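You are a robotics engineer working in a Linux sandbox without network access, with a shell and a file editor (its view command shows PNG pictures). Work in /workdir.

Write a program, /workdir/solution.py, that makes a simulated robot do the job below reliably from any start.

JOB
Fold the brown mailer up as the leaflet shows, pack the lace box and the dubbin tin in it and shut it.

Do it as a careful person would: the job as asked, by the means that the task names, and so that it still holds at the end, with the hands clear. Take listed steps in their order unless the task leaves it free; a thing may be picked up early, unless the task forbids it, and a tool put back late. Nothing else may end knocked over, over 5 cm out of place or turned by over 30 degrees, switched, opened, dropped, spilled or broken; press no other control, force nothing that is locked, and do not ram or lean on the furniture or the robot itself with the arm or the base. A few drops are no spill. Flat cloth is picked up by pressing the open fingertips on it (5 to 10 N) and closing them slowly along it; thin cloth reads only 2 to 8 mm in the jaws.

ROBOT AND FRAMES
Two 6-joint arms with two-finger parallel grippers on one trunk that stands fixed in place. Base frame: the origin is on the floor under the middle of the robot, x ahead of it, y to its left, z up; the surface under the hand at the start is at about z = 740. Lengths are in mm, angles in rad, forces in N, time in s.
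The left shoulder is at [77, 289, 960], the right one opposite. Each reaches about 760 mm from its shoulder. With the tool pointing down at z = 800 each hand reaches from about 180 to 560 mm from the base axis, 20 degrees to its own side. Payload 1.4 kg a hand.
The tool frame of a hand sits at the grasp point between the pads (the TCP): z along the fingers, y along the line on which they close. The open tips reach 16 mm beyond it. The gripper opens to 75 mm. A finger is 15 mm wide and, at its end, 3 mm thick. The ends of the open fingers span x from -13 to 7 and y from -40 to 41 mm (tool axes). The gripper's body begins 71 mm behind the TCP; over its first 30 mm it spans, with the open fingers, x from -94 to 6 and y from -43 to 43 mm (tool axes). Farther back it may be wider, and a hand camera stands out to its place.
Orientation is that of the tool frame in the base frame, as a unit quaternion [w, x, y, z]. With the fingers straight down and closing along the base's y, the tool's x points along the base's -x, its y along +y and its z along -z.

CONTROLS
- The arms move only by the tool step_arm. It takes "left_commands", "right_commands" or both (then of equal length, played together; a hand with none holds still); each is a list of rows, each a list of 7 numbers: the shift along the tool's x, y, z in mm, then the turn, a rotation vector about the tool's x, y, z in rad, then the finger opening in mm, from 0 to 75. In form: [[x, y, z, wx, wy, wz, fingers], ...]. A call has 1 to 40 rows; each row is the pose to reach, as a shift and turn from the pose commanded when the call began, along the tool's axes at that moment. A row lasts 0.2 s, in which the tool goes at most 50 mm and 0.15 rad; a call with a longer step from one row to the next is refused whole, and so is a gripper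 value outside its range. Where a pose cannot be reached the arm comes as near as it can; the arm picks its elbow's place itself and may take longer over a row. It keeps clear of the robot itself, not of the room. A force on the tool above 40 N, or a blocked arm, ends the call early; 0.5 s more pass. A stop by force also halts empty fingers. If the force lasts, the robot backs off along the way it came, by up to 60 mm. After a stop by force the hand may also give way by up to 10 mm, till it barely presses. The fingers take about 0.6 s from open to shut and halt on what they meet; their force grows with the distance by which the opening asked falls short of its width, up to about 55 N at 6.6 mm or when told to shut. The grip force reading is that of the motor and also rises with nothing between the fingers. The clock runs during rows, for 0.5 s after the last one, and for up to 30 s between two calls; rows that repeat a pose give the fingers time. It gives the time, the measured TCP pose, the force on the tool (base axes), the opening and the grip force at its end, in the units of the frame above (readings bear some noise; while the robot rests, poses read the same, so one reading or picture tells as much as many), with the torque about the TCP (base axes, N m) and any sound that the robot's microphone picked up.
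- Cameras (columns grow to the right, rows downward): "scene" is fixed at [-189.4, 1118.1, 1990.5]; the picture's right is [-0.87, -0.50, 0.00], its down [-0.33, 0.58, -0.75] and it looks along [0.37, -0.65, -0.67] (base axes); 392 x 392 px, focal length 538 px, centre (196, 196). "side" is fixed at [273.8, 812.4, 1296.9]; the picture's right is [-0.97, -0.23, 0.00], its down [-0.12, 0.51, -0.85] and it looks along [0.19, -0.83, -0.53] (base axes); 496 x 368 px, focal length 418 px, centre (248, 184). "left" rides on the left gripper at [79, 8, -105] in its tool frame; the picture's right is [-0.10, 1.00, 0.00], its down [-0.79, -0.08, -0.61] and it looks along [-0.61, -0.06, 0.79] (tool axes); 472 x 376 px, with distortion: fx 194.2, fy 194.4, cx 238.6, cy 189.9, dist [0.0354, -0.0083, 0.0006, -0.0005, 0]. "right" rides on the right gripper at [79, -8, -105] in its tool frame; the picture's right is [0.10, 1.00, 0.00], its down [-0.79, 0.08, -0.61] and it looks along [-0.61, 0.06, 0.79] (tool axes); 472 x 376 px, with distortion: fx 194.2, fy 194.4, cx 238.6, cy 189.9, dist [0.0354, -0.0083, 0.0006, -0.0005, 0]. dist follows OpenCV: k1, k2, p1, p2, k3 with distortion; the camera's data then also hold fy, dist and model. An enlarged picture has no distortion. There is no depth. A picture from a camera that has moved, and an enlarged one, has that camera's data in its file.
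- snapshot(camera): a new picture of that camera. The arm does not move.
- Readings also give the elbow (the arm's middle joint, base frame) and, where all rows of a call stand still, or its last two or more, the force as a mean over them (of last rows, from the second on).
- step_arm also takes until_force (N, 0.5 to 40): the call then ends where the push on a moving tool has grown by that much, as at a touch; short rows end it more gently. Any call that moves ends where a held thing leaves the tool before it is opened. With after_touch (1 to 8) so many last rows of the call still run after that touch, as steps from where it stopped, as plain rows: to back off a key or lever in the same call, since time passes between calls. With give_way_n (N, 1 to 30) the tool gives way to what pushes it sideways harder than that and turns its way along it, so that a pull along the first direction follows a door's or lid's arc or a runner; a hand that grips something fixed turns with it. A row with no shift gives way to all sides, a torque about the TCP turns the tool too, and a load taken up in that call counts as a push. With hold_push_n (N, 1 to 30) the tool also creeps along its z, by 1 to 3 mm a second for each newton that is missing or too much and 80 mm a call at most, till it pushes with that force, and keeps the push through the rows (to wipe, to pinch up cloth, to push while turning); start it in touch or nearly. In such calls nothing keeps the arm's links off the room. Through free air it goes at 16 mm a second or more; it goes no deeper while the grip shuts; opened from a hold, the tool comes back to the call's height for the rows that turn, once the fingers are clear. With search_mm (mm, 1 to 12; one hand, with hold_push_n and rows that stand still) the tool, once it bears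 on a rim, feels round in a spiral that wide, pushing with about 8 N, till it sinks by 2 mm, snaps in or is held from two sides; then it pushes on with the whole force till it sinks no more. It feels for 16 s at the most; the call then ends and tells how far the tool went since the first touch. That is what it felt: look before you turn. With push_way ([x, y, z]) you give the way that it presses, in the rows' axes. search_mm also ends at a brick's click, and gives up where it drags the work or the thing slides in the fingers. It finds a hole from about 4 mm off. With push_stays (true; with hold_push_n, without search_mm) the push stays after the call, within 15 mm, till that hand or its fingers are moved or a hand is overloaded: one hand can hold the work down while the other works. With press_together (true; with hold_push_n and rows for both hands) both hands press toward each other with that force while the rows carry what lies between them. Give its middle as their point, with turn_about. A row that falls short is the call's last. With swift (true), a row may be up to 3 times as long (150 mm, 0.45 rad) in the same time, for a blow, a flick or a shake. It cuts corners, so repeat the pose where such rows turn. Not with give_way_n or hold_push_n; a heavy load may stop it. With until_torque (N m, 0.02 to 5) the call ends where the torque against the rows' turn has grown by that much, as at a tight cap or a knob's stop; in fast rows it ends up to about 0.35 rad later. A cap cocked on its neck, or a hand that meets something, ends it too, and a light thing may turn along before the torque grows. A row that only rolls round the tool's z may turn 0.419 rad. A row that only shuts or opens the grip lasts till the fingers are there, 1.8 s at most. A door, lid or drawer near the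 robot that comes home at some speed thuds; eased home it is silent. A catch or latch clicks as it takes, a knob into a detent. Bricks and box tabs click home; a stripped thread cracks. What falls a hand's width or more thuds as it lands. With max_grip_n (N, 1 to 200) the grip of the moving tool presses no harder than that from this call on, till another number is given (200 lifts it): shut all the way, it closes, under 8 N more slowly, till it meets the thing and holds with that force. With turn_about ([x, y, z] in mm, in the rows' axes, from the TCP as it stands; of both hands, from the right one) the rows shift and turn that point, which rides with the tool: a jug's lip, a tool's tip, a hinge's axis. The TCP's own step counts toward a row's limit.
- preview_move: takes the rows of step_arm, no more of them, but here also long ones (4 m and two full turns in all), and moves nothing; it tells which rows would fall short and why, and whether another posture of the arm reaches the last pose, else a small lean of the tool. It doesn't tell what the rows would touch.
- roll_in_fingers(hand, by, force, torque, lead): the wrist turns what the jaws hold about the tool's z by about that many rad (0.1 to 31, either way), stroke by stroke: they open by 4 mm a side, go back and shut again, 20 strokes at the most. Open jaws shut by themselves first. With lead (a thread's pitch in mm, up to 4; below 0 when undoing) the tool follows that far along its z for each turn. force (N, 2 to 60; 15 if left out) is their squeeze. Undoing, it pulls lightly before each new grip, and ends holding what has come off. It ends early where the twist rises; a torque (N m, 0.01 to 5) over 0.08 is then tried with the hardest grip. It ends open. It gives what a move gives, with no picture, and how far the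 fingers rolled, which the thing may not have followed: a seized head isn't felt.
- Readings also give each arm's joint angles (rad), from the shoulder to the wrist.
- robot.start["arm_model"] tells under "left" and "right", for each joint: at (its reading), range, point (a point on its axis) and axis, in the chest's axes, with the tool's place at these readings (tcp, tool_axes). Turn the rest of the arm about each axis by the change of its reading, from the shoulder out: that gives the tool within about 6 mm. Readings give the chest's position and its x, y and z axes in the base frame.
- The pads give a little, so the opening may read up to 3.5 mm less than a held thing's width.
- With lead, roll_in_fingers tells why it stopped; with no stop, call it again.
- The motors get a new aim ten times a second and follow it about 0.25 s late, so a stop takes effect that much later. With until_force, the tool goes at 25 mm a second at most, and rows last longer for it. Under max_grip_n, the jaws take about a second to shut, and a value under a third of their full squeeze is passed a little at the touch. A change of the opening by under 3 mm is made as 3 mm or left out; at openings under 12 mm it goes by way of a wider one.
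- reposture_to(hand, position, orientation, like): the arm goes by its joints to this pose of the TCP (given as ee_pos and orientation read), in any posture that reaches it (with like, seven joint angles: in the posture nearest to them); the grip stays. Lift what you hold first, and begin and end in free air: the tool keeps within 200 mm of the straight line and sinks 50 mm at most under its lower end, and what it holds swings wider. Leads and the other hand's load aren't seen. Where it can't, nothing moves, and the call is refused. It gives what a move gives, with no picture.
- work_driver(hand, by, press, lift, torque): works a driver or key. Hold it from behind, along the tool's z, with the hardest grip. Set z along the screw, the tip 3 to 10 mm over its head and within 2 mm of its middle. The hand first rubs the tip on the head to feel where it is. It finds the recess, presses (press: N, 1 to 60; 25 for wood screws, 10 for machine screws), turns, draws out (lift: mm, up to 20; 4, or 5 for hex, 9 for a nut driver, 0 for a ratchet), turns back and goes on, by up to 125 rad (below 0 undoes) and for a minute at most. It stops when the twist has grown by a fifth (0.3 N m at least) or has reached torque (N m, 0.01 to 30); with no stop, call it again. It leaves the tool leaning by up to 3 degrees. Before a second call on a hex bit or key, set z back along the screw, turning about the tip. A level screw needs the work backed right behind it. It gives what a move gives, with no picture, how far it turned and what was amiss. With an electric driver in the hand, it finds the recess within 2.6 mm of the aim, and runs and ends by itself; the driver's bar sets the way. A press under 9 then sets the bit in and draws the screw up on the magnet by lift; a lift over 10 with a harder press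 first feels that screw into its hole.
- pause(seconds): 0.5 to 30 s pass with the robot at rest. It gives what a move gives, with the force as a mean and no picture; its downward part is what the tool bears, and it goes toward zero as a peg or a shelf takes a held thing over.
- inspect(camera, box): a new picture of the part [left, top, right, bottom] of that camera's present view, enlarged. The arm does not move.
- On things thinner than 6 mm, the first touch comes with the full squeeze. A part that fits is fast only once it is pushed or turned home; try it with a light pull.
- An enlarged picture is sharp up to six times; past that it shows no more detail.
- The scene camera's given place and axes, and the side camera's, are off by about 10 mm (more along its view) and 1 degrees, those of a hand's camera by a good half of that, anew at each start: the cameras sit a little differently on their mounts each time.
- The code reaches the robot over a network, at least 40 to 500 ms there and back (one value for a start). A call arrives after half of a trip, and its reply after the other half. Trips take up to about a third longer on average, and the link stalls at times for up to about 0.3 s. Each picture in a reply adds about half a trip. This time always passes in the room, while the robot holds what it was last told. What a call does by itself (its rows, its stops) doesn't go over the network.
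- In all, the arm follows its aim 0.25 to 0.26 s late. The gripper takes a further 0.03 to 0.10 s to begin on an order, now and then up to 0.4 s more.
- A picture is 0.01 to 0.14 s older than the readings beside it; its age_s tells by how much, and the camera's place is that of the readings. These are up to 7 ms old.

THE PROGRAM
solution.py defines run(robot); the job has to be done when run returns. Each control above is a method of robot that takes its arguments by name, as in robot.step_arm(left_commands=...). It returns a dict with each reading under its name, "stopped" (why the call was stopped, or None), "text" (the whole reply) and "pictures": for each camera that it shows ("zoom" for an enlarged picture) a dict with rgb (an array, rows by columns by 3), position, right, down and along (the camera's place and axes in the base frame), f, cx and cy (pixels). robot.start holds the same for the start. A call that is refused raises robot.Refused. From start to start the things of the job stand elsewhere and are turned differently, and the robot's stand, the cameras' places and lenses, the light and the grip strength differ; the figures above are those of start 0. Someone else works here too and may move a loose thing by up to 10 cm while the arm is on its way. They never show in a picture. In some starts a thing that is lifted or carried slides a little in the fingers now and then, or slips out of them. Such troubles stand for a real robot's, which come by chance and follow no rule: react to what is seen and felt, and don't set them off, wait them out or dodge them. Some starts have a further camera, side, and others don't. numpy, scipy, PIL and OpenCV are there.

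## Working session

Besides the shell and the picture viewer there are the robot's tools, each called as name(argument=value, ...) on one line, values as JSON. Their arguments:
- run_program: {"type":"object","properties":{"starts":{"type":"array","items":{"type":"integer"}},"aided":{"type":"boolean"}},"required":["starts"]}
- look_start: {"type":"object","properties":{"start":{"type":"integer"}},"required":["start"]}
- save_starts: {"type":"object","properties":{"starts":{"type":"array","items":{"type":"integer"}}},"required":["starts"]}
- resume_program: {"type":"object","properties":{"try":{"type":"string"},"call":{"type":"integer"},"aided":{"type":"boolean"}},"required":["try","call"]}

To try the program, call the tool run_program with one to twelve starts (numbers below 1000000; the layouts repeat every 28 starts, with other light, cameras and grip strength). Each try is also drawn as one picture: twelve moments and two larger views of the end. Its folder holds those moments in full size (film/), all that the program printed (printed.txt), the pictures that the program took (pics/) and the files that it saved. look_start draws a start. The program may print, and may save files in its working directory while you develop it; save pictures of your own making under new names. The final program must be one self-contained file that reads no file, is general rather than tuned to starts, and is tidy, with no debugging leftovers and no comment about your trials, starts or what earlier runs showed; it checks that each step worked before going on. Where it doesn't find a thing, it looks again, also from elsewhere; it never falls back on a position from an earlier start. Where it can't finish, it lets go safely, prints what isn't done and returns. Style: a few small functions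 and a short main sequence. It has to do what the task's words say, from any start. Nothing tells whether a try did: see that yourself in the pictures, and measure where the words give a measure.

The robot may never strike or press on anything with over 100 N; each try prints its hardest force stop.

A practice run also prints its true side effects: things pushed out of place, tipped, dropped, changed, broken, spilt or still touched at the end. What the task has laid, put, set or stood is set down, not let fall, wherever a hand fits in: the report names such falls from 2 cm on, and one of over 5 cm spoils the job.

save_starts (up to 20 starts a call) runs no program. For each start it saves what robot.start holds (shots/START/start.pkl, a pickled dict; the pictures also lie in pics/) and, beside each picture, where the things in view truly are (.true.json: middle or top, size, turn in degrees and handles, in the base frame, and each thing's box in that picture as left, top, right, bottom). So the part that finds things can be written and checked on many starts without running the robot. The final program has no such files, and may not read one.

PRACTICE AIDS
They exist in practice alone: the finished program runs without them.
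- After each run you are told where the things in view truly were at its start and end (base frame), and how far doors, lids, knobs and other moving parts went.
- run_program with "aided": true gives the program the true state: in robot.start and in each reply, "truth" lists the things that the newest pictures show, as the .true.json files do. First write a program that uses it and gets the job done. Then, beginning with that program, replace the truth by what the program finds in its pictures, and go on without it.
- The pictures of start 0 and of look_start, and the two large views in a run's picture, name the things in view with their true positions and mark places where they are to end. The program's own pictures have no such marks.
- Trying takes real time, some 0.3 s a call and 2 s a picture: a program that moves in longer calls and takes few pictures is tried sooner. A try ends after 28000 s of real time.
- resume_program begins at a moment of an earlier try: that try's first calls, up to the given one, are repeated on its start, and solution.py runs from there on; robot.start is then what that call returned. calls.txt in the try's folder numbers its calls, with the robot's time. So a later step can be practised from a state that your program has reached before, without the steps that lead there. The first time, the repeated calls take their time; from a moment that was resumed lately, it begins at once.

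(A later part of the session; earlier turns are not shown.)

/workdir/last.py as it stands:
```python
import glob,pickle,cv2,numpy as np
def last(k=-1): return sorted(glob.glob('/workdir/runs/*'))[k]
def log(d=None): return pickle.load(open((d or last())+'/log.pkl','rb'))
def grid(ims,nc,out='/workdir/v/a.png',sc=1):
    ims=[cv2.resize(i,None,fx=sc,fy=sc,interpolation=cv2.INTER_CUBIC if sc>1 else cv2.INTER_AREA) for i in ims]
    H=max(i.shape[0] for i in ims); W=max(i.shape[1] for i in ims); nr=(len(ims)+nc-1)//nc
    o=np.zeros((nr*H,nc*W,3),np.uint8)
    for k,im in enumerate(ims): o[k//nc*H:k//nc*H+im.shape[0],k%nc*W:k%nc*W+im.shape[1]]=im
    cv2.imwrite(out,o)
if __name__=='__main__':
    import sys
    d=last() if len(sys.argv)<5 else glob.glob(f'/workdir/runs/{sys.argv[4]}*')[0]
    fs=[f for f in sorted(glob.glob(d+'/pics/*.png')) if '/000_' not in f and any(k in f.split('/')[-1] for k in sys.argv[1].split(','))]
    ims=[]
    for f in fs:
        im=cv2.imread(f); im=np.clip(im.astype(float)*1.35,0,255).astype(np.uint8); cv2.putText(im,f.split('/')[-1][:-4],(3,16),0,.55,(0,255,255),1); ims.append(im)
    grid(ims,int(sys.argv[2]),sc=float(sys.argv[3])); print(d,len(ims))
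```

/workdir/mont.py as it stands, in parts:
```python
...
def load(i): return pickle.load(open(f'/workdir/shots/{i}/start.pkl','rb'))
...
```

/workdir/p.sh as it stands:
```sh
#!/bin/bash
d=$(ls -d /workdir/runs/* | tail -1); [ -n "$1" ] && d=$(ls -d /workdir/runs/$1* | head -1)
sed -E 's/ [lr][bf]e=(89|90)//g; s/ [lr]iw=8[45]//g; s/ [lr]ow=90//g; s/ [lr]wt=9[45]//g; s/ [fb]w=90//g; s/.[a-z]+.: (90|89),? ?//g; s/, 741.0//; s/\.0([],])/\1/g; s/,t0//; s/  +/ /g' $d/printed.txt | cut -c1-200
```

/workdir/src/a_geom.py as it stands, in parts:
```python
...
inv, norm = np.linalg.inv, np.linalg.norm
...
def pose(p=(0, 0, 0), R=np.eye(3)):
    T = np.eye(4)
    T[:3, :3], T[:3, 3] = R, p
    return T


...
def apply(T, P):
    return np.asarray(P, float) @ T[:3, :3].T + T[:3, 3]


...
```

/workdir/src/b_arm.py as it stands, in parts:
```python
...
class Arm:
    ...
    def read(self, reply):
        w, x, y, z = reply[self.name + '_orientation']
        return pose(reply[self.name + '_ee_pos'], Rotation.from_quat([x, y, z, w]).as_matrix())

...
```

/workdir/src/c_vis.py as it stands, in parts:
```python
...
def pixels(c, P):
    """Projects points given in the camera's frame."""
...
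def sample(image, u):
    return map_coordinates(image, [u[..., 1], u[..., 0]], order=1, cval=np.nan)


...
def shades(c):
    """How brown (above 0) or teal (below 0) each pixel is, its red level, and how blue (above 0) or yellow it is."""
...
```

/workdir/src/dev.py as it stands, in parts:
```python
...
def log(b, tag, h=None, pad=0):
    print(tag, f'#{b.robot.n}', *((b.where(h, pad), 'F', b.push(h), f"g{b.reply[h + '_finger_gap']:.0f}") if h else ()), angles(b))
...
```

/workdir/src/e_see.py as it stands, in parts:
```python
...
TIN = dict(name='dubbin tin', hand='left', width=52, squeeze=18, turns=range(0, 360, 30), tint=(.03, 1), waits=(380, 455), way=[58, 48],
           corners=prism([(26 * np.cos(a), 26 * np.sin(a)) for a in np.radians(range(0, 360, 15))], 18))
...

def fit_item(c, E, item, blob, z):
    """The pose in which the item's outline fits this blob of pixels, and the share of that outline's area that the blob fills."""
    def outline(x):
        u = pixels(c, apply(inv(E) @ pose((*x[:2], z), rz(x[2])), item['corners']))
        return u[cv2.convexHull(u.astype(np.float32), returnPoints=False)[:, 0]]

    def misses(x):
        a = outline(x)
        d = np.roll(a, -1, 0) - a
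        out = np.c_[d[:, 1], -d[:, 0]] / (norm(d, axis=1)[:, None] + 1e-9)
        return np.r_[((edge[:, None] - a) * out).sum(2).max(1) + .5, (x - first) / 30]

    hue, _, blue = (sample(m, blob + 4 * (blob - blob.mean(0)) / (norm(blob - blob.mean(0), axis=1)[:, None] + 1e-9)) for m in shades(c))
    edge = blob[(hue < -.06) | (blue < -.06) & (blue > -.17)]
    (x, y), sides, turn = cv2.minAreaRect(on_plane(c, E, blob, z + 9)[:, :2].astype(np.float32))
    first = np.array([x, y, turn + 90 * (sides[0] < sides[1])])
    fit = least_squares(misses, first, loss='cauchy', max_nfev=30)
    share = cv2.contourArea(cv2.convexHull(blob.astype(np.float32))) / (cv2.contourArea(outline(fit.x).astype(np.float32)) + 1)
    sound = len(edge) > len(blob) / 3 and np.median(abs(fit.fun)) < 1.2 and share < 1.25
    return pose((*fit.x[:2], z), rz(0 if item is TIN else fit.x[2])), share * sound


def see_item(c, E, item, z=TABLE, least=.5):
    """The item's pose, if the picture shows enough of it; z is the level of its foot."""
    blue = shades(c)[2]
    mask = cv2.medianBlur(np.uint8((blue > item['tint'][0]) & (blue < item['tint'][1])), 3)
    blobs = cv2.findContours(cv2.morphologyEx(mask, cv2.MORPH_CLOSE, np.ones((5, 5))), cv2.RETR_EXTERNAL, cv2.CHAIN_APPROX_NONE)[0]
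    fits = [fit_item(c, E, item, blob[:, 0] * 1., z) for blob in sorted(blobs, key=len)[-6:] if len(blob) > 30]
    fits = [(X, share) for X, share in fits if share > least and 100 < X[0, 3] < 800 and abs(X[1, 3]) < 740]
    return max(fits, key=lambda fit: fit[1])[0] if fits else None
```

View /workdir/runs/064_start1/film.png

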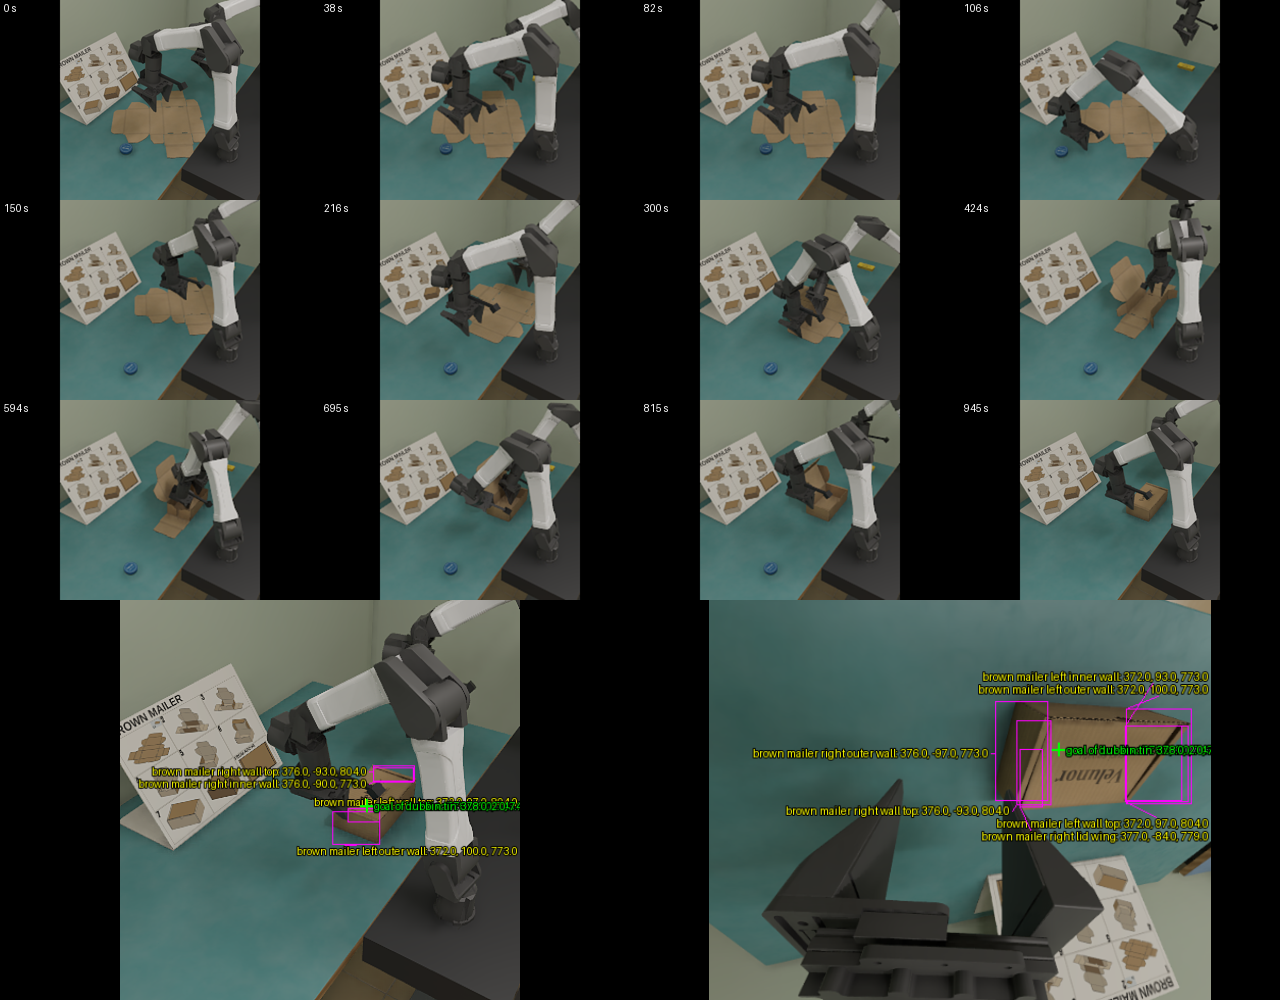

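```bash
cd /workdir && cat lg.py; cat ov.py; python3 lg.py 064_start22 61 69 l 0; python3 lg.py 064_start22 61 69 r 0; ls runs/064_start22/film | head -20
```

```text
"""python3 lg.py run n0 n1 hand pad : fingertip place/force per call"""
exec(open('/workdir/kit.py').read())
import sys
d = pickle.load(open(glob.glob(f'/workdir/runs/{sys.argv[1]}*')[0] + '/log.pkl', 'rb'))
b = Bench.__new__(Bench); b.arms = {}
for h in SIDE: a = b.arms[h] = Arm.__new__(Arm); vars(a).update(d['arms'][h])
h = {'l': 'left', 'r': 'right'}[sys.argv[4]]; pad = float(sys.argv[5])
for e in d['log']:
    if int(sys.argv[2]) <= e['n'] <= int(sys.argv[3]) and 'cmd' in e:
        b.reply, b.M = e['r'], e['M']; print(e['n'], b.where(h, pad), b.push(h), e['gap'][h], '| other', b.where(OTHER[h]), b.push(OTHER[h]))
"""overlay of the model on logged pictures: python3 ov.py run n1 n2 ..."""
exec(open('/workdir/kit.py').read())
import sys
from last import grid
def overlay(c, E, M, an, sc=2):
    im = cv2.resize(np.clip(c['rgb'][..., ::-1] * 1.3, 0, 255).astype(np.uint8), None, fx=sc, fy=sc, interpolation=cv2.INTER_CUBIC)
    for n in PANELS:
        P = apply(inv(E) @ M @ folded(n, an), RIMS[n][0] if len(RIMS[n][0]) else CORNERS[n]); P = P[P[:, 2] > 20]
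        for u in (pixels(c, P) + .5) * sc: cv2.circle(im, (int(u[0]), int(u[1])), 1, (0, 255, 255), -1)
    return im
if __name__ == '__main__':
    d = pickle.load(open(glob.glob(f'/workdir/runs/{sys.argv[1]}*')[0] + '/log.pkl', 'rb')); ims = []
    for n in map(int, sys.argv[2:]):
        e = [e for e in d['log'] if e['n'] == n][0]; nx = ([v for v in d['log'] if v['n'] > n and 'cmd' in v] + [e])[0]
        ims.append(overlay(e['pic'], e['eye'], nx['M'], nx['angles']))
    grid(ims, 2 if len(ims) < 5 else 3, sc=.85 if len(ims) < 5 else .62)
61 [174.5 -69.7  49.5] [ 0.5  1.7 -0.6] 0 | other [ 0.7 -0.3 40.5] [ 0.3  0.4 -0.9]
62 [165.2  92.1  46.6] [ 0.3 -1.4  1.4] 0 | other [ 1.8 -0.4 49.3] [ 0.5 -0.9  0.8]
63 [ 115.3 -100.3  127.8] [ 0.2 -0.2 -0.4] 0 | other [143.4  49.8 129.1] [-0.1  0.2  0.7]
66 [ 70.4 173.9  50. ] [-1.5  1.5 -0.3] 0 | other [-0.2 -1.8 39.4] [ 0.1  1.3 -1.2]
67 [ 45.  183.9  46.3] [0.1 0.  0.9] 0 | other [ 0.1 -0.8 48.4] [ 0.  -1.8  1.1]
68 [153.3  21.9 128.9] [ 1.5 -0.6  0.1] 0 | other [129.4 -77.3 127.9] [-1.2 -0.7  0.5]
61 [ 0.7 -0.3 40.5] [ 0.3  0.4 -0.9] 0 | other [174.5 -69.7  49.5] [ 0.5  1.7 -0.6]
62 [ 1.8 -0.4 49.3] [ 0.5 -0.9  0.8] 0 | other [165.2  92.1  46.6] [ 0.3 -1.4  1.4]
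63 [143.4  49.8 129.1] [-0.1  0.2  0.7] 0 | other [ 115.3 -100.3  127.8] [ 0.2 -0.2 -0.4]
66 [-0.2 -1.8 39.4] [ 0.1  1.3 -1.2] 0 | other [ 70.4 173.9  50. ] [-1.5  1.5 -0.3]
67 [ 0.1 -0.8 48.4] [ 0.  -1.8  1.1] 0 | other [ 45.  183.9  46.3] [0.1 0.  0.9]
68 [129.4 -77.3 127.9] [-1.2 -0.7  0.5] 0 | other [153.3  21.9 128.9] [ 1.5 -0.6  0.1]
00_0s.png
01_20s.png
02_40s.png
03_66s.png
04_88s.png
05_107s.png
06_123s.png
07_151s.png
08_181s.png
09_214s.png
10_241s.png
11_285s.png
```

View /workdir/runs/064_start22/film.png

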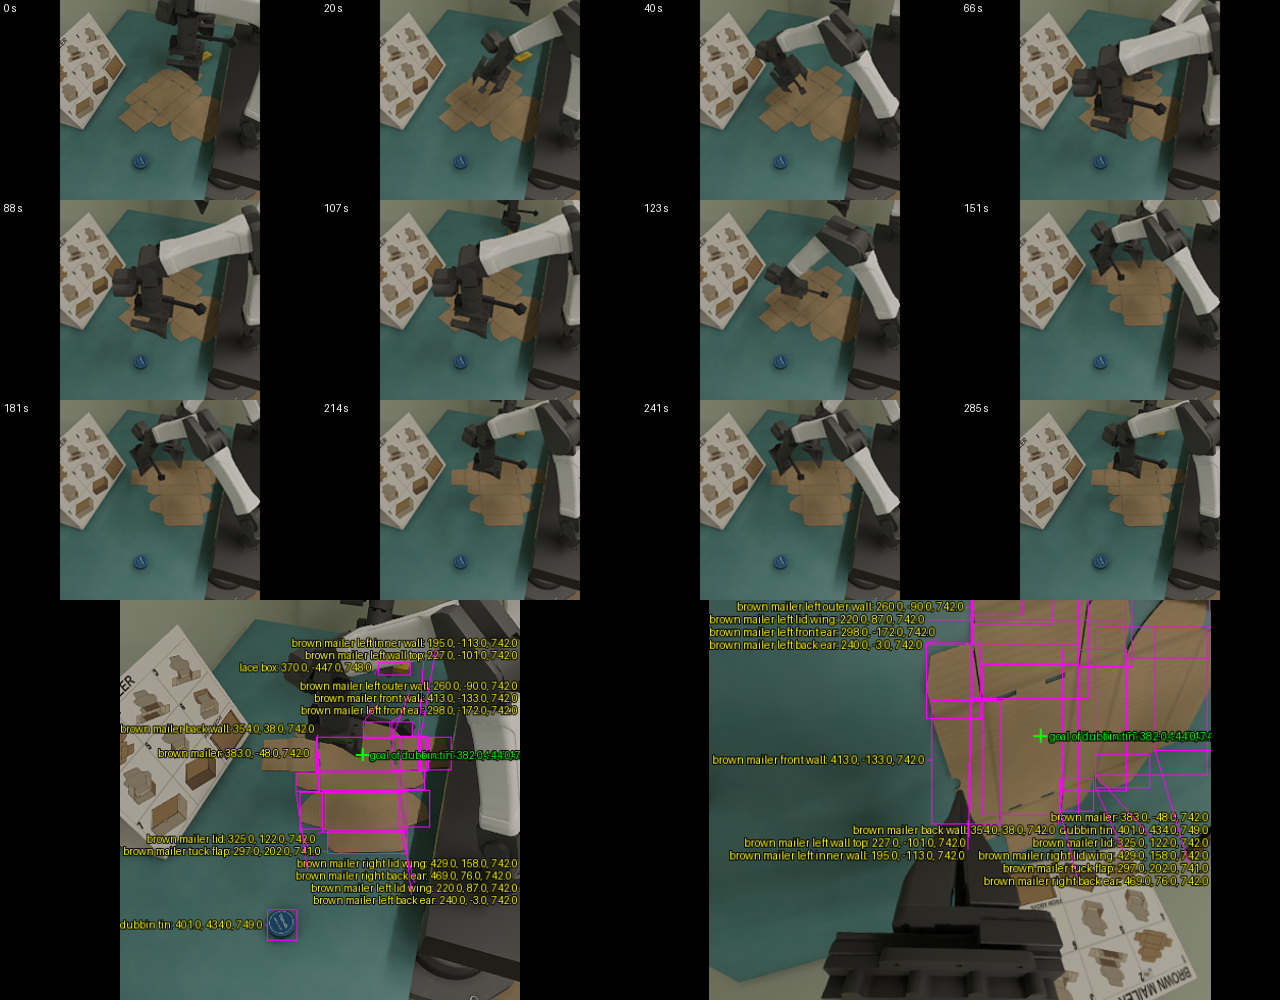

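```bash
cd /workdir && ./p.sh 064_start9 | grep -v "^lead\|^ arc\|^jaw" | sed -n '14,200p' | cut -c1-150 | head -120
```

```text
 seen #133 [373.8 34.4] 179.4 s=28.3 {'f': 18} | true M[381, 38],180 fw=18
 seen #156 [368.9 28.8] 179.1 s=5.3 {'t': 19} | true M[378, 32, 742],180 fw=18 tf=20
pass 1 #171 [ 5.3 -2.5 180. ] F [-1.4 0.5 -1.6] g0 M[375, 38],180 bw=97 fw=18 l=10 tf=23
under #173 [115.4 -0.1 17.5] F [-0. 0.7 -0.7] g0 M[375, 38],180 bw=47 fw=18 l=1 tf=21
overfold 8 #184 [15. -1.8 19.7] F [-14.1 -1.2 -17.5] g0 M[375, 38],180 bw=156 fw=18 l=-62 lbe=-63 rbe=-63 tf=10
held #197 [26.1 -8.6 4. ] F [ 0.3 -0.3 -19. ] g0 M[375, 38],180 bw=87 fw=18 l=-33 lbe=-34 rbe=-34
overfold 5 #207 [ 15.3 -25.6 20.1] F [ -7.2 -0.3 -10. ] g0 M[375, 37],180 bw=87 fw=159 l=-33 lbe=-34 lfe=-70 rbe=-34 rfe=-70
 seen #212 [362.5 34.9] 179.3 s=1.7 {'b': 88, 'l': -33, 'f': 95} | true M[375, 37],180 bw=87 fw=94 l=-33 lbe=-34 lfe=-39 rbe=-34 rfe=-39 tf=15
pinched #215 [-59.6 -33.7 38.3] F [ 0.7 0.3 -0.8] g3 M[375, 38],180 bw=86 l=-33 lbe=-34 lfe=-39 rbe=-34 rfe=-39
 seen #221 [378.4 6.4] -91.0 s=0.8 {'b': 81, 'l': -37, 'f': 91} | true M[386, 10],-90 lbe=-34 lfe=-39 rbe=-33 rfe=-39
== turn_ears_in 221 394 cpu 14
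-1 ear half #233 [130.8 -45.1 13.7] F [-0.7 0.3 -0.2] g0 M[386, 10],-90 bw=80 l=-34 lbe=-34 lfe=26 rbe=-33 rfe=-39
-1 ear #234 [ 59.2 -36.5 16. ] F [-1.2 0. -1.6] g0 M[386, 10],-90 bw=80 fw=87 l=-34 lbe=-34 lfe=152 rbe=-33 rfe=-39
-1 ear off #235 [179.2 -9.9 118.9] F [ 0.3 -0.5 -0.6] g0 M[386, 10],-90 bw=80 fw=86 l=-34 lfe=88 rbe=-33 rfe=-39
1 ear half #237 [131.6 45.1 12.9] F [-1.4 -2.5 0.5] g0 M[386, 10],-90 bw=80 fw=86 lbe=34 lfe=88 rbe=-33 rfe=-39
1 ear #238 [58. 36. 16.3] F [-1. 0. -0.8] g0 M[386, 10],-90 bw=80 fw=86 l=-34 lbe=146 lfe=88 rbe=-33 rfe=-39
1 ear off #239 [180.4 10. 117.5] F [-0.7 -0.5 0.8] g0 M[386, 10],-90 bw=80 fw=86 lbe=84 lfe=88 rbe=-33 rfe=-39
-1 ear half #251 [131.5 -44.3 14.8] F [-0.4 0.8 -0.9] g0 M[386, 10],-90 bw=80 l=-34 lbe=84 lfe=88 rbe=-33 rfe=30
-1 ear #252 [ 61.5 -36.2 16.8] F [-1.3 -0.1 -1.5] g0 M[386, 10],-90 bw=80 fw=87 l=-34 lbe=84 lfe=88 rbe=-33 rfe=150
-1 ear off #253 [180.2 -11. 119.4] F [0.2 0.9 0.2] g0 M[386, 10],-90 bw=80 fw=86 l=-34 lbe=84 lfe=88 rfe=86
1 ear half #255 [132.7 44.8 14. ] F [-0.3 -2.1 2.1] g0 M[386, 10],-90 bw=80 fw=86 lbe=84 lfe=88 rbe=33 rfe=86
1 ear #256 [58.6 35.9 18.2] F [ 0.2 1. -0.4] g0 M[386, 10],-90 bw=78 fw=86 l=-34 lbe=84 lfe=88 rbe=148 rfe=86
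1 ear off #257 [181.4 10.7 119.3] F [ 0.5 -0.6 1.1] g0 M[386, 10],-90 bw=78 fw=86 lbe=84 lfe=88 rbe=85 rfe=86
== lock_sides 257 492 cpu 15
 seen #266 [377.1 9.3] -90.6 s=2.3 {'ri': 10} | true M[387, 13],-90 bw=78 fw=86 l=-34 lbe=84 lfe=87 rbe=85 rfe=86 riw=12
nudge #268 [ 73.9 -60.4 46. ] F [-0.2 2.6 -0.8] g0 M[387, 13],-90 bw=78 l=-34 lbe=84 lfe=87 rbe=85 rfe=86 riw=12
nudged #269 [170.9 -88.9 108.6] F [ 0.4 0.6 -0.2] g0 M[387, 13],-90 bw=78 l=-34 lbe=84 lfe=87 rbe=85 rfe=86 riw=12
nudge #271 [122.6 109.5 127.6] F [-0.5 -2.5 -2.7] g0 M[387, 13],-90 bw=92 l=-27 lbe=84 lfe=87 rbe=85 rfe=86 rlw=2 tf=15
nudged #272 [190.2 134.5 133.8] F [ 0.6 2.8 -0.5] g0 M[387, 13],-90 l=-28 lbe=84 lfe=87 rbe=85 rfe=86 rlw=1
side up #276 [128.2 -8.6 87. ] F [-1.6 0.6 0.7] g40 M[387, 14],-90 bw=88 lbe=84 lfe=87 rbe=87 rfe=88 riw=22 rlw=1 row=66 rwt=7
STOP 291 stopped in row 3 (left hand): the force on the tool passed its limit at 40 N (the readings are from after the stop); the commanded pose is no
pinched #291 [95.3 -9.9 19.7] F [-0.8 -1.4 -2.1] g8 M[388, 12],-90 bw=86 fw=87 lbe=84 lfe=87 riw=109 rlw=1 rwt=71
grip 200 #292 [ 95.3 -10.5 19.3] F [ -0.9 2.1 -24.7] g8 M[388, 12],-90 bw=86 fw=87 lbe=84 lfe=87 riw=109 rlw=1 rwt=71
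grip 26 #293 [ 95.2 -10. 19.2] F [ -0.9 1.2 -25.1] g9 M[388, 12],-90 bw=86 fw=87 lbe=84 lfe=87 riw=108 rlw=1 rwt=72
 # 294 heard: click, click
grip 19 #294 [ 95.1 -10. 18.3] F [ 0.2 -0.7 -21.4] g9 M[388, 12],-90 bw=86 fw=87 lbe=84 lfe=87 riw=100 rlw=1 rwt=80
press 0 #299 [74.2 -0.3 59.7] F [-0.3 1.2 -0.2] g0 M[388, 12],-90 bw=88 fw=88 l=-29 lbe=84 lfe=87 riw=99 rlw=1 rwt=80
press 10 #300 [76.7 -0.4 56.2] F [ 0.6 -1.4 -6.4] g0 M[388, 12],-90 bw=88 fw=88 l=-29 lbe=84 lfe=87 riw=99 rlw=1 rwt=80
press 20 #301 [76.5 -1.5 55.3] F [ 2.3 -2.3 -13.5] g0 M[388, 12],-90 bw=88 fw=88 l=-29 lbe=84 lfe=87 riw=92 rlw=1 rwt=87
press 25 #302 [76.4 -3.1 53.8] F [ 2.9 -3.3 -15.6] g0 M[388, 12],-90 bw=88 fw=88 l=-29 lbe=84 lfe=87 riw=88 rlw=1 rwt=92
side 2 clicks #303 [147.3 -0.2 117.1] F [0.7 0.6 0.5] g0 M[387, 11],-91 bw=88 fw=88 lbe=84 lfe=87 riw=87 rlw=1 rwt=92
 seen #308 [379.5 6.6] -91.3 s=0.6 {'l': -32} | true M[387, 11],-91 lbe=84 lfe=87 riw=87 rlw=1 rwt=92
 seen #327 [379.1 7.3] -91.9 s=3.2 {'li': 17} | true M[387, 11],-91 bw=88 fw=88 lbe=84 lfe=87 liw=14 lwt=4 riw=87 rwt=92
side up #331 [128.2 -11.4 84.9] F [-2. 0.3 1.3] g40 M[387, 11],-91 bw=88 fw=88 lbe=87 lfe=87 liw=23 low=63 lwt=11 riw=87 rwt=92
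pinched #347 [ 96. -11.6 17.1] F [0.3 0.8 8.1] g8 M[388, 12, 742],-91 bw=87 fw=87 liw=110 lwt=70 riw=87 rwt=92
grip 200 #348 [94.7 -9.4 18.7] F [ 0. 0.4 -22.2] g8 M[388, 12],-91 bw=87 fw=87 liw=110 lwt=70 riw=87 rwt=92
grip 26 #349 [94.7 -9.4 18.6] F [ 0.2 0.2 -21.1] g9 M[388, 12],-91 bw=87 fw=87 liw=110 lwt=71 riw=87 rwt=92
grip 19 #350 [94.4 -9.2 18.3] F [ 1.2 -0.9 -19.3] g9 M[388, 12],-91 bw=87 fw=88 liw=102 lwt=78 riw=87 rwt=92
 # 351 heard: click, click
grip 13 #351 [94.4 -9.3 17.4] F [ 1. -0.6 -18. ] g9 M[388, 12],-91 bw=89 fw=89 liw=99 lwt=81 riw=87 rwt=92
press 0 #356 [77.1 -2.2 59.9] F [ 0.4 -0.2 0.1] g0 M[388, 12],-91 bw=89 fw=89 liw=98 lwt=81 riw=87 rwt=92
press 10 #357 [79. -1.6 57.7] F [-0.2 -1.9 -8.2] g0 M[388, 12],-91 bw=89 fw=89 liw=98 lwt=81 riw=87 rwt=92
press 20 #358 [77.9 -2.4 56.5] F [ 1. -1.8 -16. ] g0 M[388, 12],-91 bw=89 fw=89 liw=86 riw=87 rwt=92
side 2 clicks #359 [151.2 -0.9 117.1] F [0. 0.2 0.1] g0 M[388, 12],-91 bw=89 fw=89 liw=86 riw=87 rwt=92
 seen #364 [379.8 7.9] -92.0 s=0.7 {'l': -30} | true M[388, 13],-91 liw=86 riw=87 rlw=1 rwt=92
== crease_lid 364 669 cpu 17
pinched #390 [ 55.6 81. 113.1] F [ 0.1 0.3 -0.8] g14 M[388, 12],-92 fw=89 l=-27 llw=162 riw=87 rwt=92 tf=15
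wing off #392 [189.1 77.6 126. ] F [-0.1 -2.1 0.3] g48 M[388, 12],-92 fw=89 liw=86 llw=94 riw=87 rwt=92
 seen #396 [379.6 8.1] -92.1 s=0.7 {'l': -28, 'lw': 97, 'rw': 0, 't': 21} | true M[388, 13],-92 liw=86 llw=94 riw=87 rlw=1 rwt=92
pinched #420 [ 53.9 81.6 114.8] F [-0.2 0.4 -0.5] g15 M[389, 14],-91 bw=91 l=-26 liw=86 rlw=161 rwt=92 tf=15
wing off #422 [188.1 77.7 128.1] F [-0.5 -2.4 0.3] g48 M[389, 14],-91 bw=91 liw=86 riw=87 rlw=93
gripped #425 [ 62.6 118.3 191. ] F [ 0. -1.2 -0.8] g2 M[389, 14],-91 liw=86 riw=87 rlw=93 tf=21
folded #426 [ 61.9 103.7 167.9] F [-5. 3.5 -4.8] g3 M[389, 14],-91 bw=87 l=-32 liw=86 riw=87 rlw=93 tf=104
tuck off #429 [141.7 77.7 219.8] F [ 0.6 -0.5 0.6] g41 M[389, 14],-91 bw=89 liw=86 riw=87 rwt=92
 seen #433 [380.2 10.4] -90.7 s=0.8 {'l': -28, 'lw': 97, 'rw': 95, 't': 47} | true M[389, 14],-91 liw=86 llw=94 riw=87 rlw=93 rwt=92
== pack_both 433 785 cpu 19
pick [ 360.5 -455.6] (array([ 360.2, -456.1]), -1) lac[375, -450, 748],0 inM[464.2 -5.9 5. ] dub[380, 459, 749],79,t0 inM[-444.8 -16.8 6. ] #437 M[389
 seen #446 [380.6 7.7] -91.5 s=15.6 {} | true M[389, 14],-91 liw=86 llw=94 riw=87 rlw=93 rwt=92
seat [ 0.4 -0. 0. ] False lac[366, -199, 827],89,t2 inM[213.4 -19.3 84. ] dub[380, 459, 749],79 inM[-444.8 -16.8 6. ] #446 [211.1 -18. 80.8] F [0.1 0.
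STOP 447 stopped in row 7 (right hand): the held thing left the tool; the commanded pose is now the measured one
 seen #451 [382.1 7.2] -92.4 s=1.3 {} | true M[389, 9],-92 bw=89 l=-29 llw=94 riw=87 rlw=93 rwt=92
packed [148. -15.9 0. ] lac[366, -140, 748],89 inM[149.7 -17.8 5. ] dub[380, 459, 749],79,t0 inM[-449.4 -24.7 6. ] #451 M[389, 9],-92,t0 bw=89 l=-29 l
pick [ 355.9 -146.3] (array([ 358.4, -143.6]), 88) lac[366, -140, 748],89 inM[159.4 -19.2 5. ] dub[380, 459, 749],79,t0 inM[-439.8 -15.7 6. ] #456 M[3
STOP 461 stopped in row 1 (right hand): the arm was blocked (forearm on something outside); the commanded pose is now the measured one
pick [ 358.4 -143.6] (array([ 359.5, -144.2]), 88) lac[367, -140, 748],89 inM[163.2 -38.6 5. ] dub[380, 459, 749],79,t0 inM[-434.3 5.7 6. ] #465 M[397
pick [ 359.5 -144.2] (array([ 360. , -144.4]), 88) lac[367, -140, 748],89 inM[163.2 -39.6 5. ] dub[380, 459, 749],79,t0 inM[-434.3 4.7 6. ] #473 M[398
pick [ 360. -144.4] (array([ 360.7, -144.2]), 88) lac[367, -140, 748],89 inM[163.2 -39.6 5. ] dub[380, 459, 749],79,t0 inM[-434.3 4.7 6. ] #482 M[398,
pick [ 360.7 -144.2] (array([ 360.7, -143.9]), 88) lac[367, -140, 748],89 inM[164.2 -39.6 5. ] dub[380, 459, 749],79,t0 inM[-433.3 4.7 6. ] #490 M[398
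pick [ 360.7 -143.9] (array([ 359.4, -143.9]), 88) lac[367, -140, 748],89 inM[164.2 -39.6 5. ] dub[380, 459, 749],79,t0 inM[-433.3 4.7 6. ] #498 M[398
pick [ 359.4 -143.9] (array([ 364.3, -144.8]), 87) lac[371, -141, 748],88 inM[165.9 -47.6 5. ] dub[380, 459, 749],79,t0 inM[-429.8 24.1 6. ] #508 M[40
 seen #515 [377.2 0.1] -92.0 s=23.2 {} | true M[402, 30],-83 liw=86 llw=93 riw=88 rlw=93 rwt=92
seat [0.9 0. 0. ] False lac[361, -206, 830],88,t1 inM[229.2 -69.5 87. ] dub[380, 459, 749],79 inM[-428.5 30.4 6. ] #515 [209.6 -17.5 82.6] F [ 0. -1.2
 seen #517 [388.3 22.3] -91.3 s=2.0 {} | true M[402, 30],-83 l=-30 llw=93 riw=88 rlw=93 rwt=92
 seen #530 [397.2 27.7] -83.6 s=0.8 {} | true M[403, 30],-83 l=-31 liw=86 llw=93 riw=88 rlw=93 rwt=92
packed [23.6 -5.5 0. ] lac[399, 6, 751],89 inM[23.3 -6.9 8. ] dub[380, 459, 749],79,t0 inM[-428.6 29.5 6. ] #530 M[403, 30],-83,t0 l=-31 liw=86 llw=93
pick [378.5 456.9] (array([378.8, 454.9]), 0) lac[399, 6, 751],89 inM[23.3 -6.9 8. ] dub[380, 459, 749],79,t0 inM[-428.6 29.5 6. ] #535 M[403, 30],-83
 seen #541 [399.2 26.5] -80.9 s=3.0 {} | true M[403, 30],-83 liw=86 llw=93 riw=88 rlw=93 rwt=92
seat [-0.6 -0. 0. ] False lac[399, 6, 751],89 inM[23.3 -6.9 8. ] dub[355, 245, 833],-35,t1 inM[-219.2 -21.4 90. ] #541 [216.9 -13.1 84. ] F [ 0.3 -0.2
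 seen #543 [397.7 25.4] -83.6 s=0.9 {} | true M[403, 30],-83 l=-31 liw=86 llw=93 riw=88 rwt=92 tf=58
 seen #559 [397.9 24.7] -83.5 s=0.9 {} | true M[403, 30],-83 l=-31 liw=86 llw=93 rlw=93 rwt=92 tf=58
packed [-45.9 1.1 0. ] lac[399, 6, 751],89 inM[23.3 -6.9 8. ] dub[397, 81, 752],-34,t0 inM[-51.4 0.3 9. ] #559 M[403, 30],-83,t0 l=-31 liw=86 llw=93 r
== shut 560 950 cpu 22
 seen #563 [395.9 25.8] -83.7 s=0.7 {'l': -29, 'lw': 98, 'rw': 97, 't': 50} | true M[403, 30],-83 liw=86 llw=93 riw=88 rlw=93 rwt=92
Traceback (most recent call last):
 File "solution.py", line 1415, in run
 File "solution.py", line 1462, in main
 File "solution.py", line 1356, in shut
 File "solution.py", line 1116, in lower_lid
 File "solution.py", line 662, in travel
 File "solution.py", line 224, in move
 File "solution.py", line 165, in aim
<run_path>.Failed: the right hand cannot reach [ 511. -116. 875.] [ 0.1 1.2 0.5 1.4 0.7 -0. ]
```

```bash
cd /workdir && ./p.sh 064_start16 | sed -n '/== crease_lid/,$p' | cut -c1-165 | head -70; python3 ov.py 064_start16 474 451; cp v/a.png v/b.png
```

```text
== crease_lid 370 828 cpu 20
wing off #384 [187.7 79.2 127.9] F [ 0.2 -0.4 0.2] g48 M[375, -19],-93 bw=91 fw=91 llw=60
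 seen #388 [382. -2.3] -91.6 s=0.7 {'l': -27, 'lw': 77, 'rw': -2, 't': 33} | true M[375, -19],-93 llw=60 rlw=-1
lead lag[-0.2 4.8 4.2] #403 [119.8 102.6 109.3] F [-2.4 1.3 0.4] g56 M[376, -18],-92 fw=91 rlw=44
lead lag[-2.1 4.3 5.8] #405 [109.3 92. 115.4] F [-1.5 -1.6 1.3] g56 M[376, -18],-92 fw=91 rlw=56
lead lag[-2.1 4.3 5.8] #406 [ 94.7 83.7 119. ] F [-2. 1.6 -0.9] g56 M[376, -18],-92 fw=91 l=-26 rlw=82
lead lag[-0.1 3.3 2.6] #408 [ 76.7 79.3 115.6] F [-1.8 2.3 -1. ] g56 M[376, -18],-92 fw=91 l=-35 rlw=105
lead lag[-1. 3.9 4.4] #410 [ 69.6 73.6 116.4] F [-2.4 -2.2 2. ] g40 M[376, -18],-92 fw=91 l=-29 rlw=117
lead lag[-1. 3.9 4.4] #411 [ 54.3 75.5 115.9] F [-1.6 -2.5 0.4] g34 M[376, -18],-92 fw=91 l=-28 rlw=138 tf=16
pinched #412 [ 54.3 82.6 113.2] F [ 0.4 -1.7 -0.6] g14 M[376, -18],-92 bw=91 fw=91 l=-27 rlw=162 tf=15
wing off #414 [189.1 80.2 127. ] F [-1.5 -1. 1.4] g48 M[376, -18],-92 bw=91 fw=91 rlw=94
gripped #417 [ 62.9 118.1 189.3] F [-0.6 -0.6 -0.5] g3 M[376, -18],-92 fw=91 rlw=94 tf=22
folded #418 [ 62.1 104.1 164.6] F [-2.6 -0.1 -2.6] g3 M[376, -18],-92 fw=91 l=-34 rlw=94 tf=104
tuck off #421 [140.4 78.6 220.6] F [0.8 0.5 1. ] g40 M[376, -18],-92
 seen #425 [382.4 0.2] -90.7 s=0.6 {'l': -26, 'lw': 83, 'rw': 100, 't': 36} | true M[376, -18],-92 llw=60 rlw=94
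== pack_both 425 948 cpu 23
pick [ 358.3 -455.1] (array([ 358.5, -456.9]), 0) lac[340, -470, 748],-1 inM[453. -20.2 5. ] dub[419, 413, 749],-59,t0 inM[-432.2 27.9 6. ] #429 M[376, -18],-92,t0 l
lead lag[ 0.2 -2.7 -0.3] #432 [458.5 -19.3 25.4] F [ 0.1 1.2 -0.3] g75 M[376, -18],-92 l=-30 llw=60 rlw=94 tf=58
lead lag[-0.5 -0.8 -0.6] #434 [457.5 -18.5 -0.2] F [-0.2 -0.4 0.1] g75 M[376, -18],-92 l=-30 llw=60 rlw=94 tf=58
 seen #438 [385. -1.8] -90.8 s=12.6 {} | true M[376, -18],-92 llw=60 rlw=94
seat [-1.7 -0. 0. ] False lac[348, -229, 831],88 inM[211.8 -20.6 88. ] dub[419, 413, 749],-59,t0 inM[-432.2 27.9 6. ] #438 [211.8 -20.5 83.2] F [0.8 0.4 0.7] g39 M[3
 seen #440 [386.4 -0.9] -90.6 s=0.8 {} | true M[376, -18],-92 l=-30 rlw=94
lead lag[ 1.3 0.1 -0.2] #442 [ 26. -12.8 70.5] F [-0.8 2.1 0.2] g39 M[376, -18],-92 l=-30 rlw=94
lead lag[ 1.3 0.1 -0.2] #443 [27.3 0.3 32.5] F [-2.3 2.2 0.7] g39 M[376, -18],-92 l=-30 rlw=94
lead lag[ 0.3 -1.5 -1.3] #445 [27.5 1.6 10.1] F [ 0.3 -1.2 -1. ] g39 M[376, -18],-92 l=-30
 seen #450 [385.5 0.4] -90.5 s=0.8 {} | true M[376, -18],-92 l=-30 llw=60 rlw=94 tf=58
packed [25.4 1.2 0. ] lac[376, -44, 751],88 inM[26. 0.9 8. ] dub[419, 413, 749],-59,t0 inM[-432.2 27.9 6. ] #450 M[376, -18],-92,t0 l=-30 llw=60 rlw=94 tf=58
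pick [417.9 433.2] (array([414.6, 433.2]), 0) lac[376, -44, 751],88 inM[26. 0.9 8. ] dub[419, 413, 749],-59,t0 inM[-432.2 27.9 6. ] #455 M[376, -18],-92,t0 l=-30 rlw
lead lag[-0.7 0.8 -1.7] #457 [432.3 25.5 26. ] F [ 1.2 0.2 -0.5] g75 M[376, -18],-92 l=-30 rlw=94 tf=58
lead lag[-0.7 0.8 -1.7] #458 [433.4 23.9 2. ] F [-0.5 0.9 -1.3] g75 M[376, -18],-92 l=-30 rlw=94 tf=58
 seen #462 [395. -3.1] -80.5 s=5.2 {} | true M[376, -18],-92 llw=60 rlw=94
seat [-4.6 -0. 0. ] False lac[376, -44, 751],88 inM[26. 0.9 8. ] dub[367, 200, 835],-180,t1 inM[-217.6 -16.6 92. ] #462 [220. 10.9 83.8] F [-0. -0.9 0.3] g51 M[376, 
 seen #464 [384.8 -1.2] -91.1 s=1.6 {} | true M[376, -18],-92 l=-30 llw=60 tf=58
lead lag[0. 0. 0.] #465 [ 61.7 -12.6 69.3] F [0.9 0.1 1.3] g51 M[376, -18],-92 l=-30 llw=60 tf=58
lead lag[0. 0. 0.] #466 [62.9 -0.1 32.2] F [-0.7 0.8 -0.3] g51 M[376, -18],-92 l=-30 llw=60
lead lag[-0. 1.3 -0.9] #468 [62. 0.8 11.8] F [ 0.8 -0.6 0.3] g51 M[376, -18],-92 l=-30 llw=60
lead lag[-0. 1.3 -0.9] #469 [52.6 0.6 10.4] F [-1. 1.3 -0.1] g51 M[376, -18],-92 l=-30 llw=60
 seen #474 [384.9 -2.7] -90.8 s=1.5 {} | true M[376, -18],-92 l=-30 llw=60 rlw=94 tf=58
packed None lac[376, -44, 751],88 inM[26. 0.9 8. ] dub[379, 36, 752],180,t0 inM[-54.1 1.1 9. ] #474 M[376, -18],-92,t0 l=-30 llw=60 rlw=94 tf=58
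Traceback (most recent call last):
 File "solution.py", line 1415, in run
 File "solution.py", line 1462, in main
 File "solution.py", line 1350, in pack_both
 File "solution.py", line 1270, in pack
 File "solution.py", line 1166, in find_item
<run_path>.Failed: the dubbin tin is not to be seen
Traceback (most recent call last):
  File "/workdir/ov.py", line 15, in <module>
    ims.append(overlay(e['pic'], e['eye'], nx['M'], nx['angles']))
                       ~^^^^^^^
KeyError: 'pic'
```

```bash
cd /workdir && python3 lg.py 064_start16 371 385 l -28 ; python3 ov.py 064_start16 474 450 388 387
```

```text
371 [169.6 -29.4 137.2] [-0.3  1.4  0.2] 0 | other [ 15.4  -3.1 128.7] [-0.3  0.7 -0.3]
372 [169.6 -29.4 137.1] [-0.3  1.4  0.5] 0 | other [14.9 -0.8 12.5] [-0.2 -0.4 -1.7]
373 [169.4 -29.5 137.2] [0.4 1.6 0.2] 0 | other [14.2 -1.2  3.8] [-0.5 -0.3 -0.2]
374 [169.5 -29.  137.2] [0.2 0.6 0.3] 0 | other [14.6 -2.7  2.1] [ 0.3  0.8 -2.1]
375 [169.5 -29.3 137.3] [-0.   1.1 -0.3] 0 | other [14.  -1.4  2.8] [ 0.1 -0.2 -8. ]
376 [169.4 -29.2 137.3] [ 0.3  1.  -0. ] 0 | other [14.  -2.3  2.2] [ -0.9   0.9 -11.2]
377 [169.6 -29.  137.2] [-0.3  0.6  0.1] 0 | other [14.9 -2.8  1.6] [ -3.    0.9 -14.3]
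378 [169.4 -28.7 137.3] [0.3 0.1 0.1] 0 | other [14.1 -0.9  2.5] [ -1.7  -1.6 -17.3]
379 [169.4 -29.1 137.4] [ 0.3  0.9 -0.6] 0 | other [13.9 -1.2  2.9] [ -2.3   0.1 -21.7]
380 [188.7  89.7 110.2] [-0.7 -1.4  0.1] 56 | other [14.  -1.6  2.4] [ -1.9   0.2 -20.9]
381 [136.3 105.9 101.4] [-7.8  1.2 -2.7] 56 | other [14.8 -1.9  2.3] [ -1.9   0.8 -21.7]
382 [134.9  88.8 112.7] [-10.6  -4.5  -4.9] 56 | other [15.6 -1.3  2.3] [ -4.    0.6 -22.9]
383 [ 63.7  49.7 128.4] [-2.2  0.3 -0. ] 48 | other [16.1 -1.1  2.2] [ -2.7   0.7 -22.4]
384 [187.8  51.2 128.9] [ 0.2 -0.4  0.2] 48 | other [16.5 -0.9  2.2] [ -3.8   0.2 -23. ]
385 [187.9  50.9 128.7] [0.6 0.2 0.1] 48 | other [199.7 -35.5 169.9] [ 0.2 -2.  -0.4]
```

View /workdir/v/a.png

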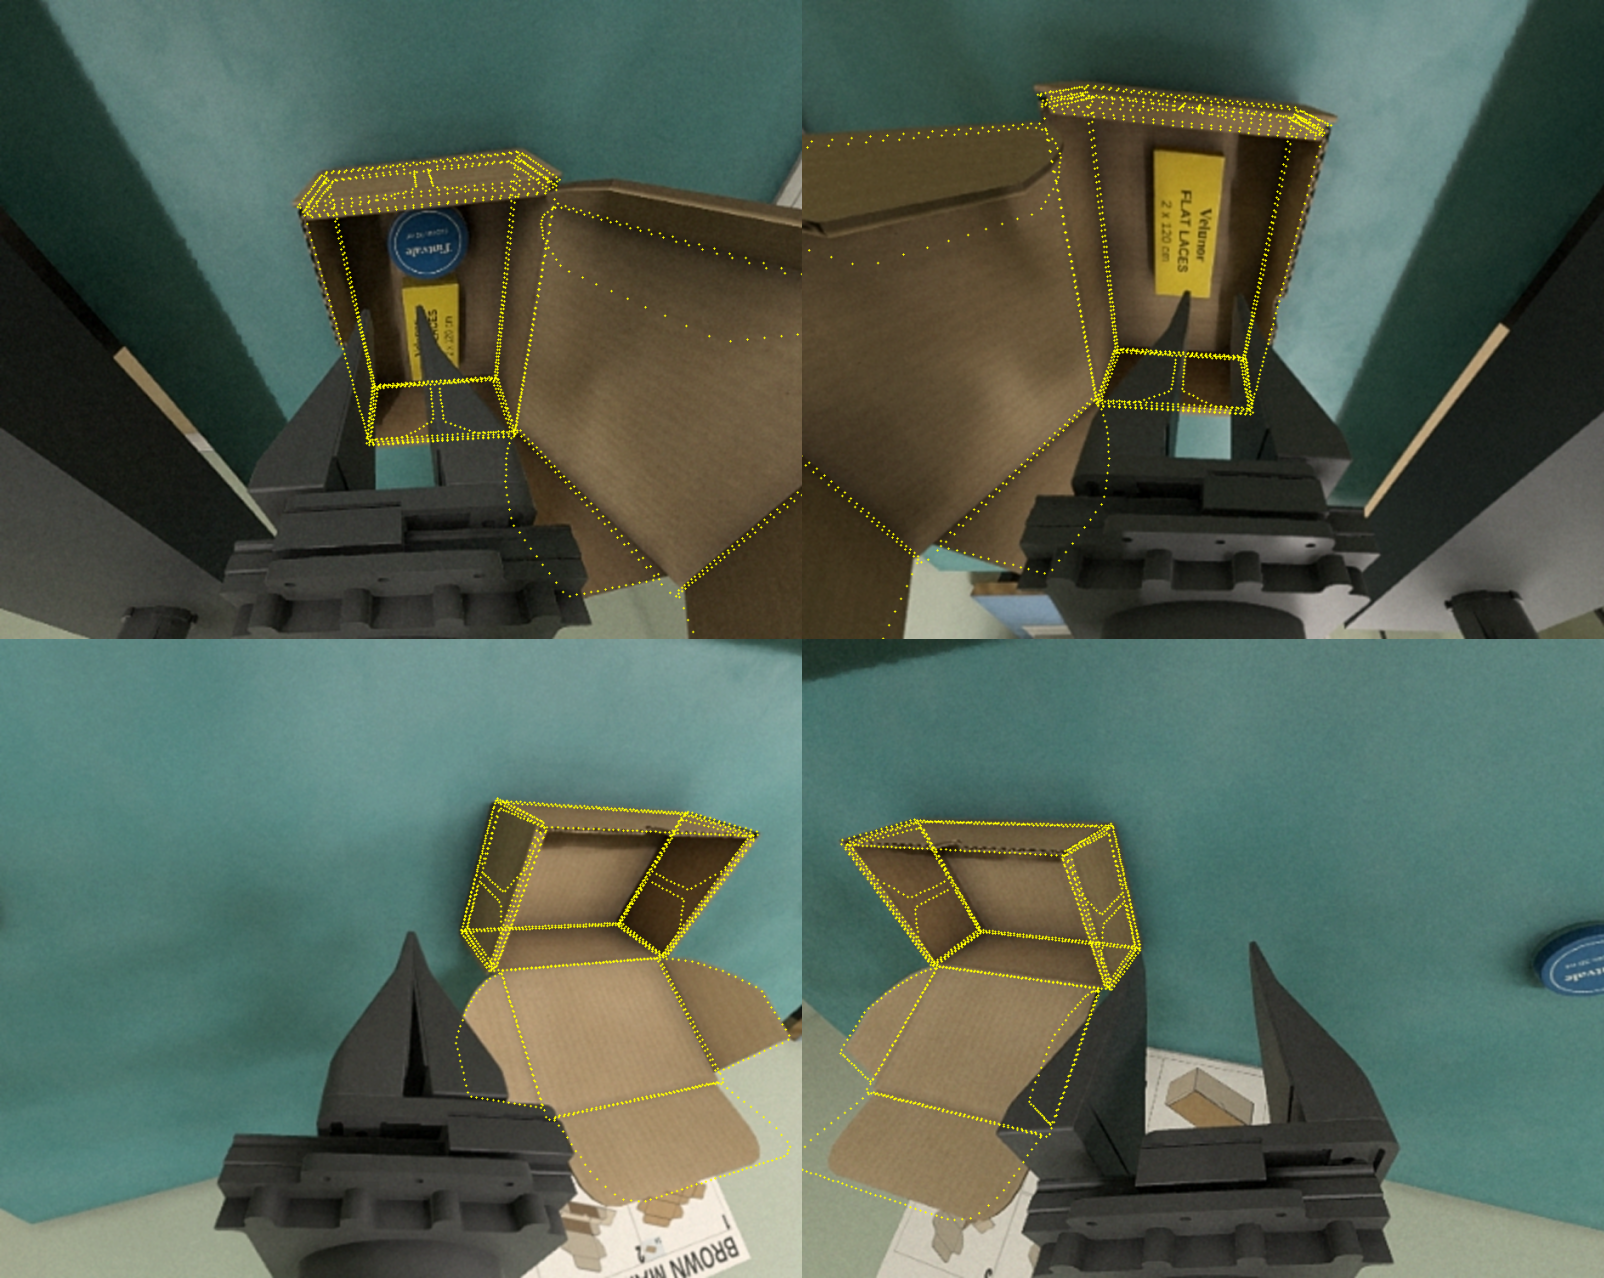

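```bash
cd /workdir && cat > jumps.py <<'E'
"""moves of things while no fingertip is near (dev): python3 jumps.py 064"""
import pickle,glob,sys,numpy as np
for f in sorted(glob.glob(f'/workdir/runs/{sys.argv[1]}*/log.pkl')):
    d=pickle.load(open(f,'rb')); last={}; out=[]
    for e in d['log']:
        r=e['r']
        for t in r.get('truth') or []:
            n=t['name']
            if n not in ('brown mailer','lace box','dubbin tin'): continue
            c=np.array(t['centre'])
            if n in last and np.linalg.norm(c-last[n][0])>12:
                dist=min(np.linalg.norm(np.array(r[h+'_ee_pos'])-c) for h in ('left','right'))
                if dist>75 and (n!='brown mailer' or True): out.append(f"#{last[n][1]}-{e['n']} {n[:5]} {(c-last[n][0]).round()} d{dist:.0f}")
            last[n]=c,e['n']
    print(f.split('/')[3], '; '.join(out))
E
python3 jumps.py 064; cat > t4.py <<'E'
exec(open('/workdir/kit.py').read())
d=pickle.load(open('/workdir/runs/064_start16/log.pkl','rb'))
e=[e for e in d['log'] if e['n']==474][0]; c,E=e['pic'],e['eye']
blue=shades(c)[2]; item=TIN
mask = cv2.medianBlur(np.uint8((blue > item['tint'][0]) & (blue < item['tint'][1])), 3)
blobs = cv2.findContours(cv2.morphologyEx(mask, cv2.MORPH_CLOSE, np.ones((5, 5))), cv2.RETR_EXTERNAL, cv2.CHAIN_APPROX_NONE)[0]
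for b in sorted(blobs,key=len)[-6:]:
    blob=b[:,0]*1.
    hue, _, bl = (sample(m, blob + 4 * (blob - blob.mean(0)) / (norm(blob - blob.mean(0), axis=1)[:, None] + 1e-9)) for m in shades(c))
    print(len(b),blob.mean(0),np.percentile(hue,[10,50,90])*100,np.percentile(bl,[10,50,90])*100, fit_item(c,E,item,blob,743)[1] if len(b)>30 else 0)
E
python3 t4.py
```

```text
064_start1 #56-57 dubbi [73. 64.  0.] d107; #238-239 brown [ 5. 49.  1.] d94
064_start16 #43-44 lace  [ 35. -18.   0.] d123; #66-67 brown [38. 13.  1.] d79; #71-72 brown [ 1. 32.  0.] d75; #219-220 brown [31. 23.  1.] d98
064_start2 #236-237 brown [ 12. -31.   0.] d91
064_start22 
064_start27 #72-73 brown [ 42. -28.   0.] d88
064_start3 
064_start5 #191-192 brown [ -7. -10.   0.] d172; #250-251 brown [37. 32.  1.] d94
064_start9 #215-216 brown [ 11. -28.   1.] d92; #446-447 lace  [  0.  59. -79.] d116
126 [251.4 142.1] [5.4 7.  8.7] [-24.9 -10.1  -7.7] 0.0
```

```bash
cd /workdir && cat >> t4.py <<'E'
import inspect as I
src=open('/workdir/src/e_see.py').read(); s=src[src.index('def fit_item'):src.index('def see_item')].replace("    return pose((*fit.x","    print('dbg',len(edge),len(blob),np.median(abs(fit.fun))*10,share*10,fit.x,first)\n    return pose((*fit.x"); exec(s)
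fit_item(c,E,item,blob,743)
im=cv2.resize(c['rgb'][110:175,215:290,::-1],None,fx=8,fy=8,interpolation=cv2.INTER_CUBIC)
for u in blob: cv2.circle(im,(int((u[0]-215+.5)*8),int((u[1]-110+.5)*8)),2,(0,0,255),-1)
X=fit_item(c,E,item,blob,743)[0]
for u in pixels(c,apply(inv(E)@X,item['corners'])): cv2.circle(im,(int((u[0]-215+.5)*8),int((u[1]-110+.5)*8)),2,(0,255,255),-1)
cv2.imwrite('v/a.png',im)
E
python3 t4.py
```

```text
126 [251.4 142.1] [5.4 7.  8.7] [-24.9 -10.1  -7.7] 0.0
dbg 100 126 13.887643066267723 8.270787413854798 [387.   44.5 154.8] [387.   45.4 173.3]
dbg 100 126 13.887643066267723 8.270787413854798 [387.   44.5 154.8] [387.   45.4 173.3]
```

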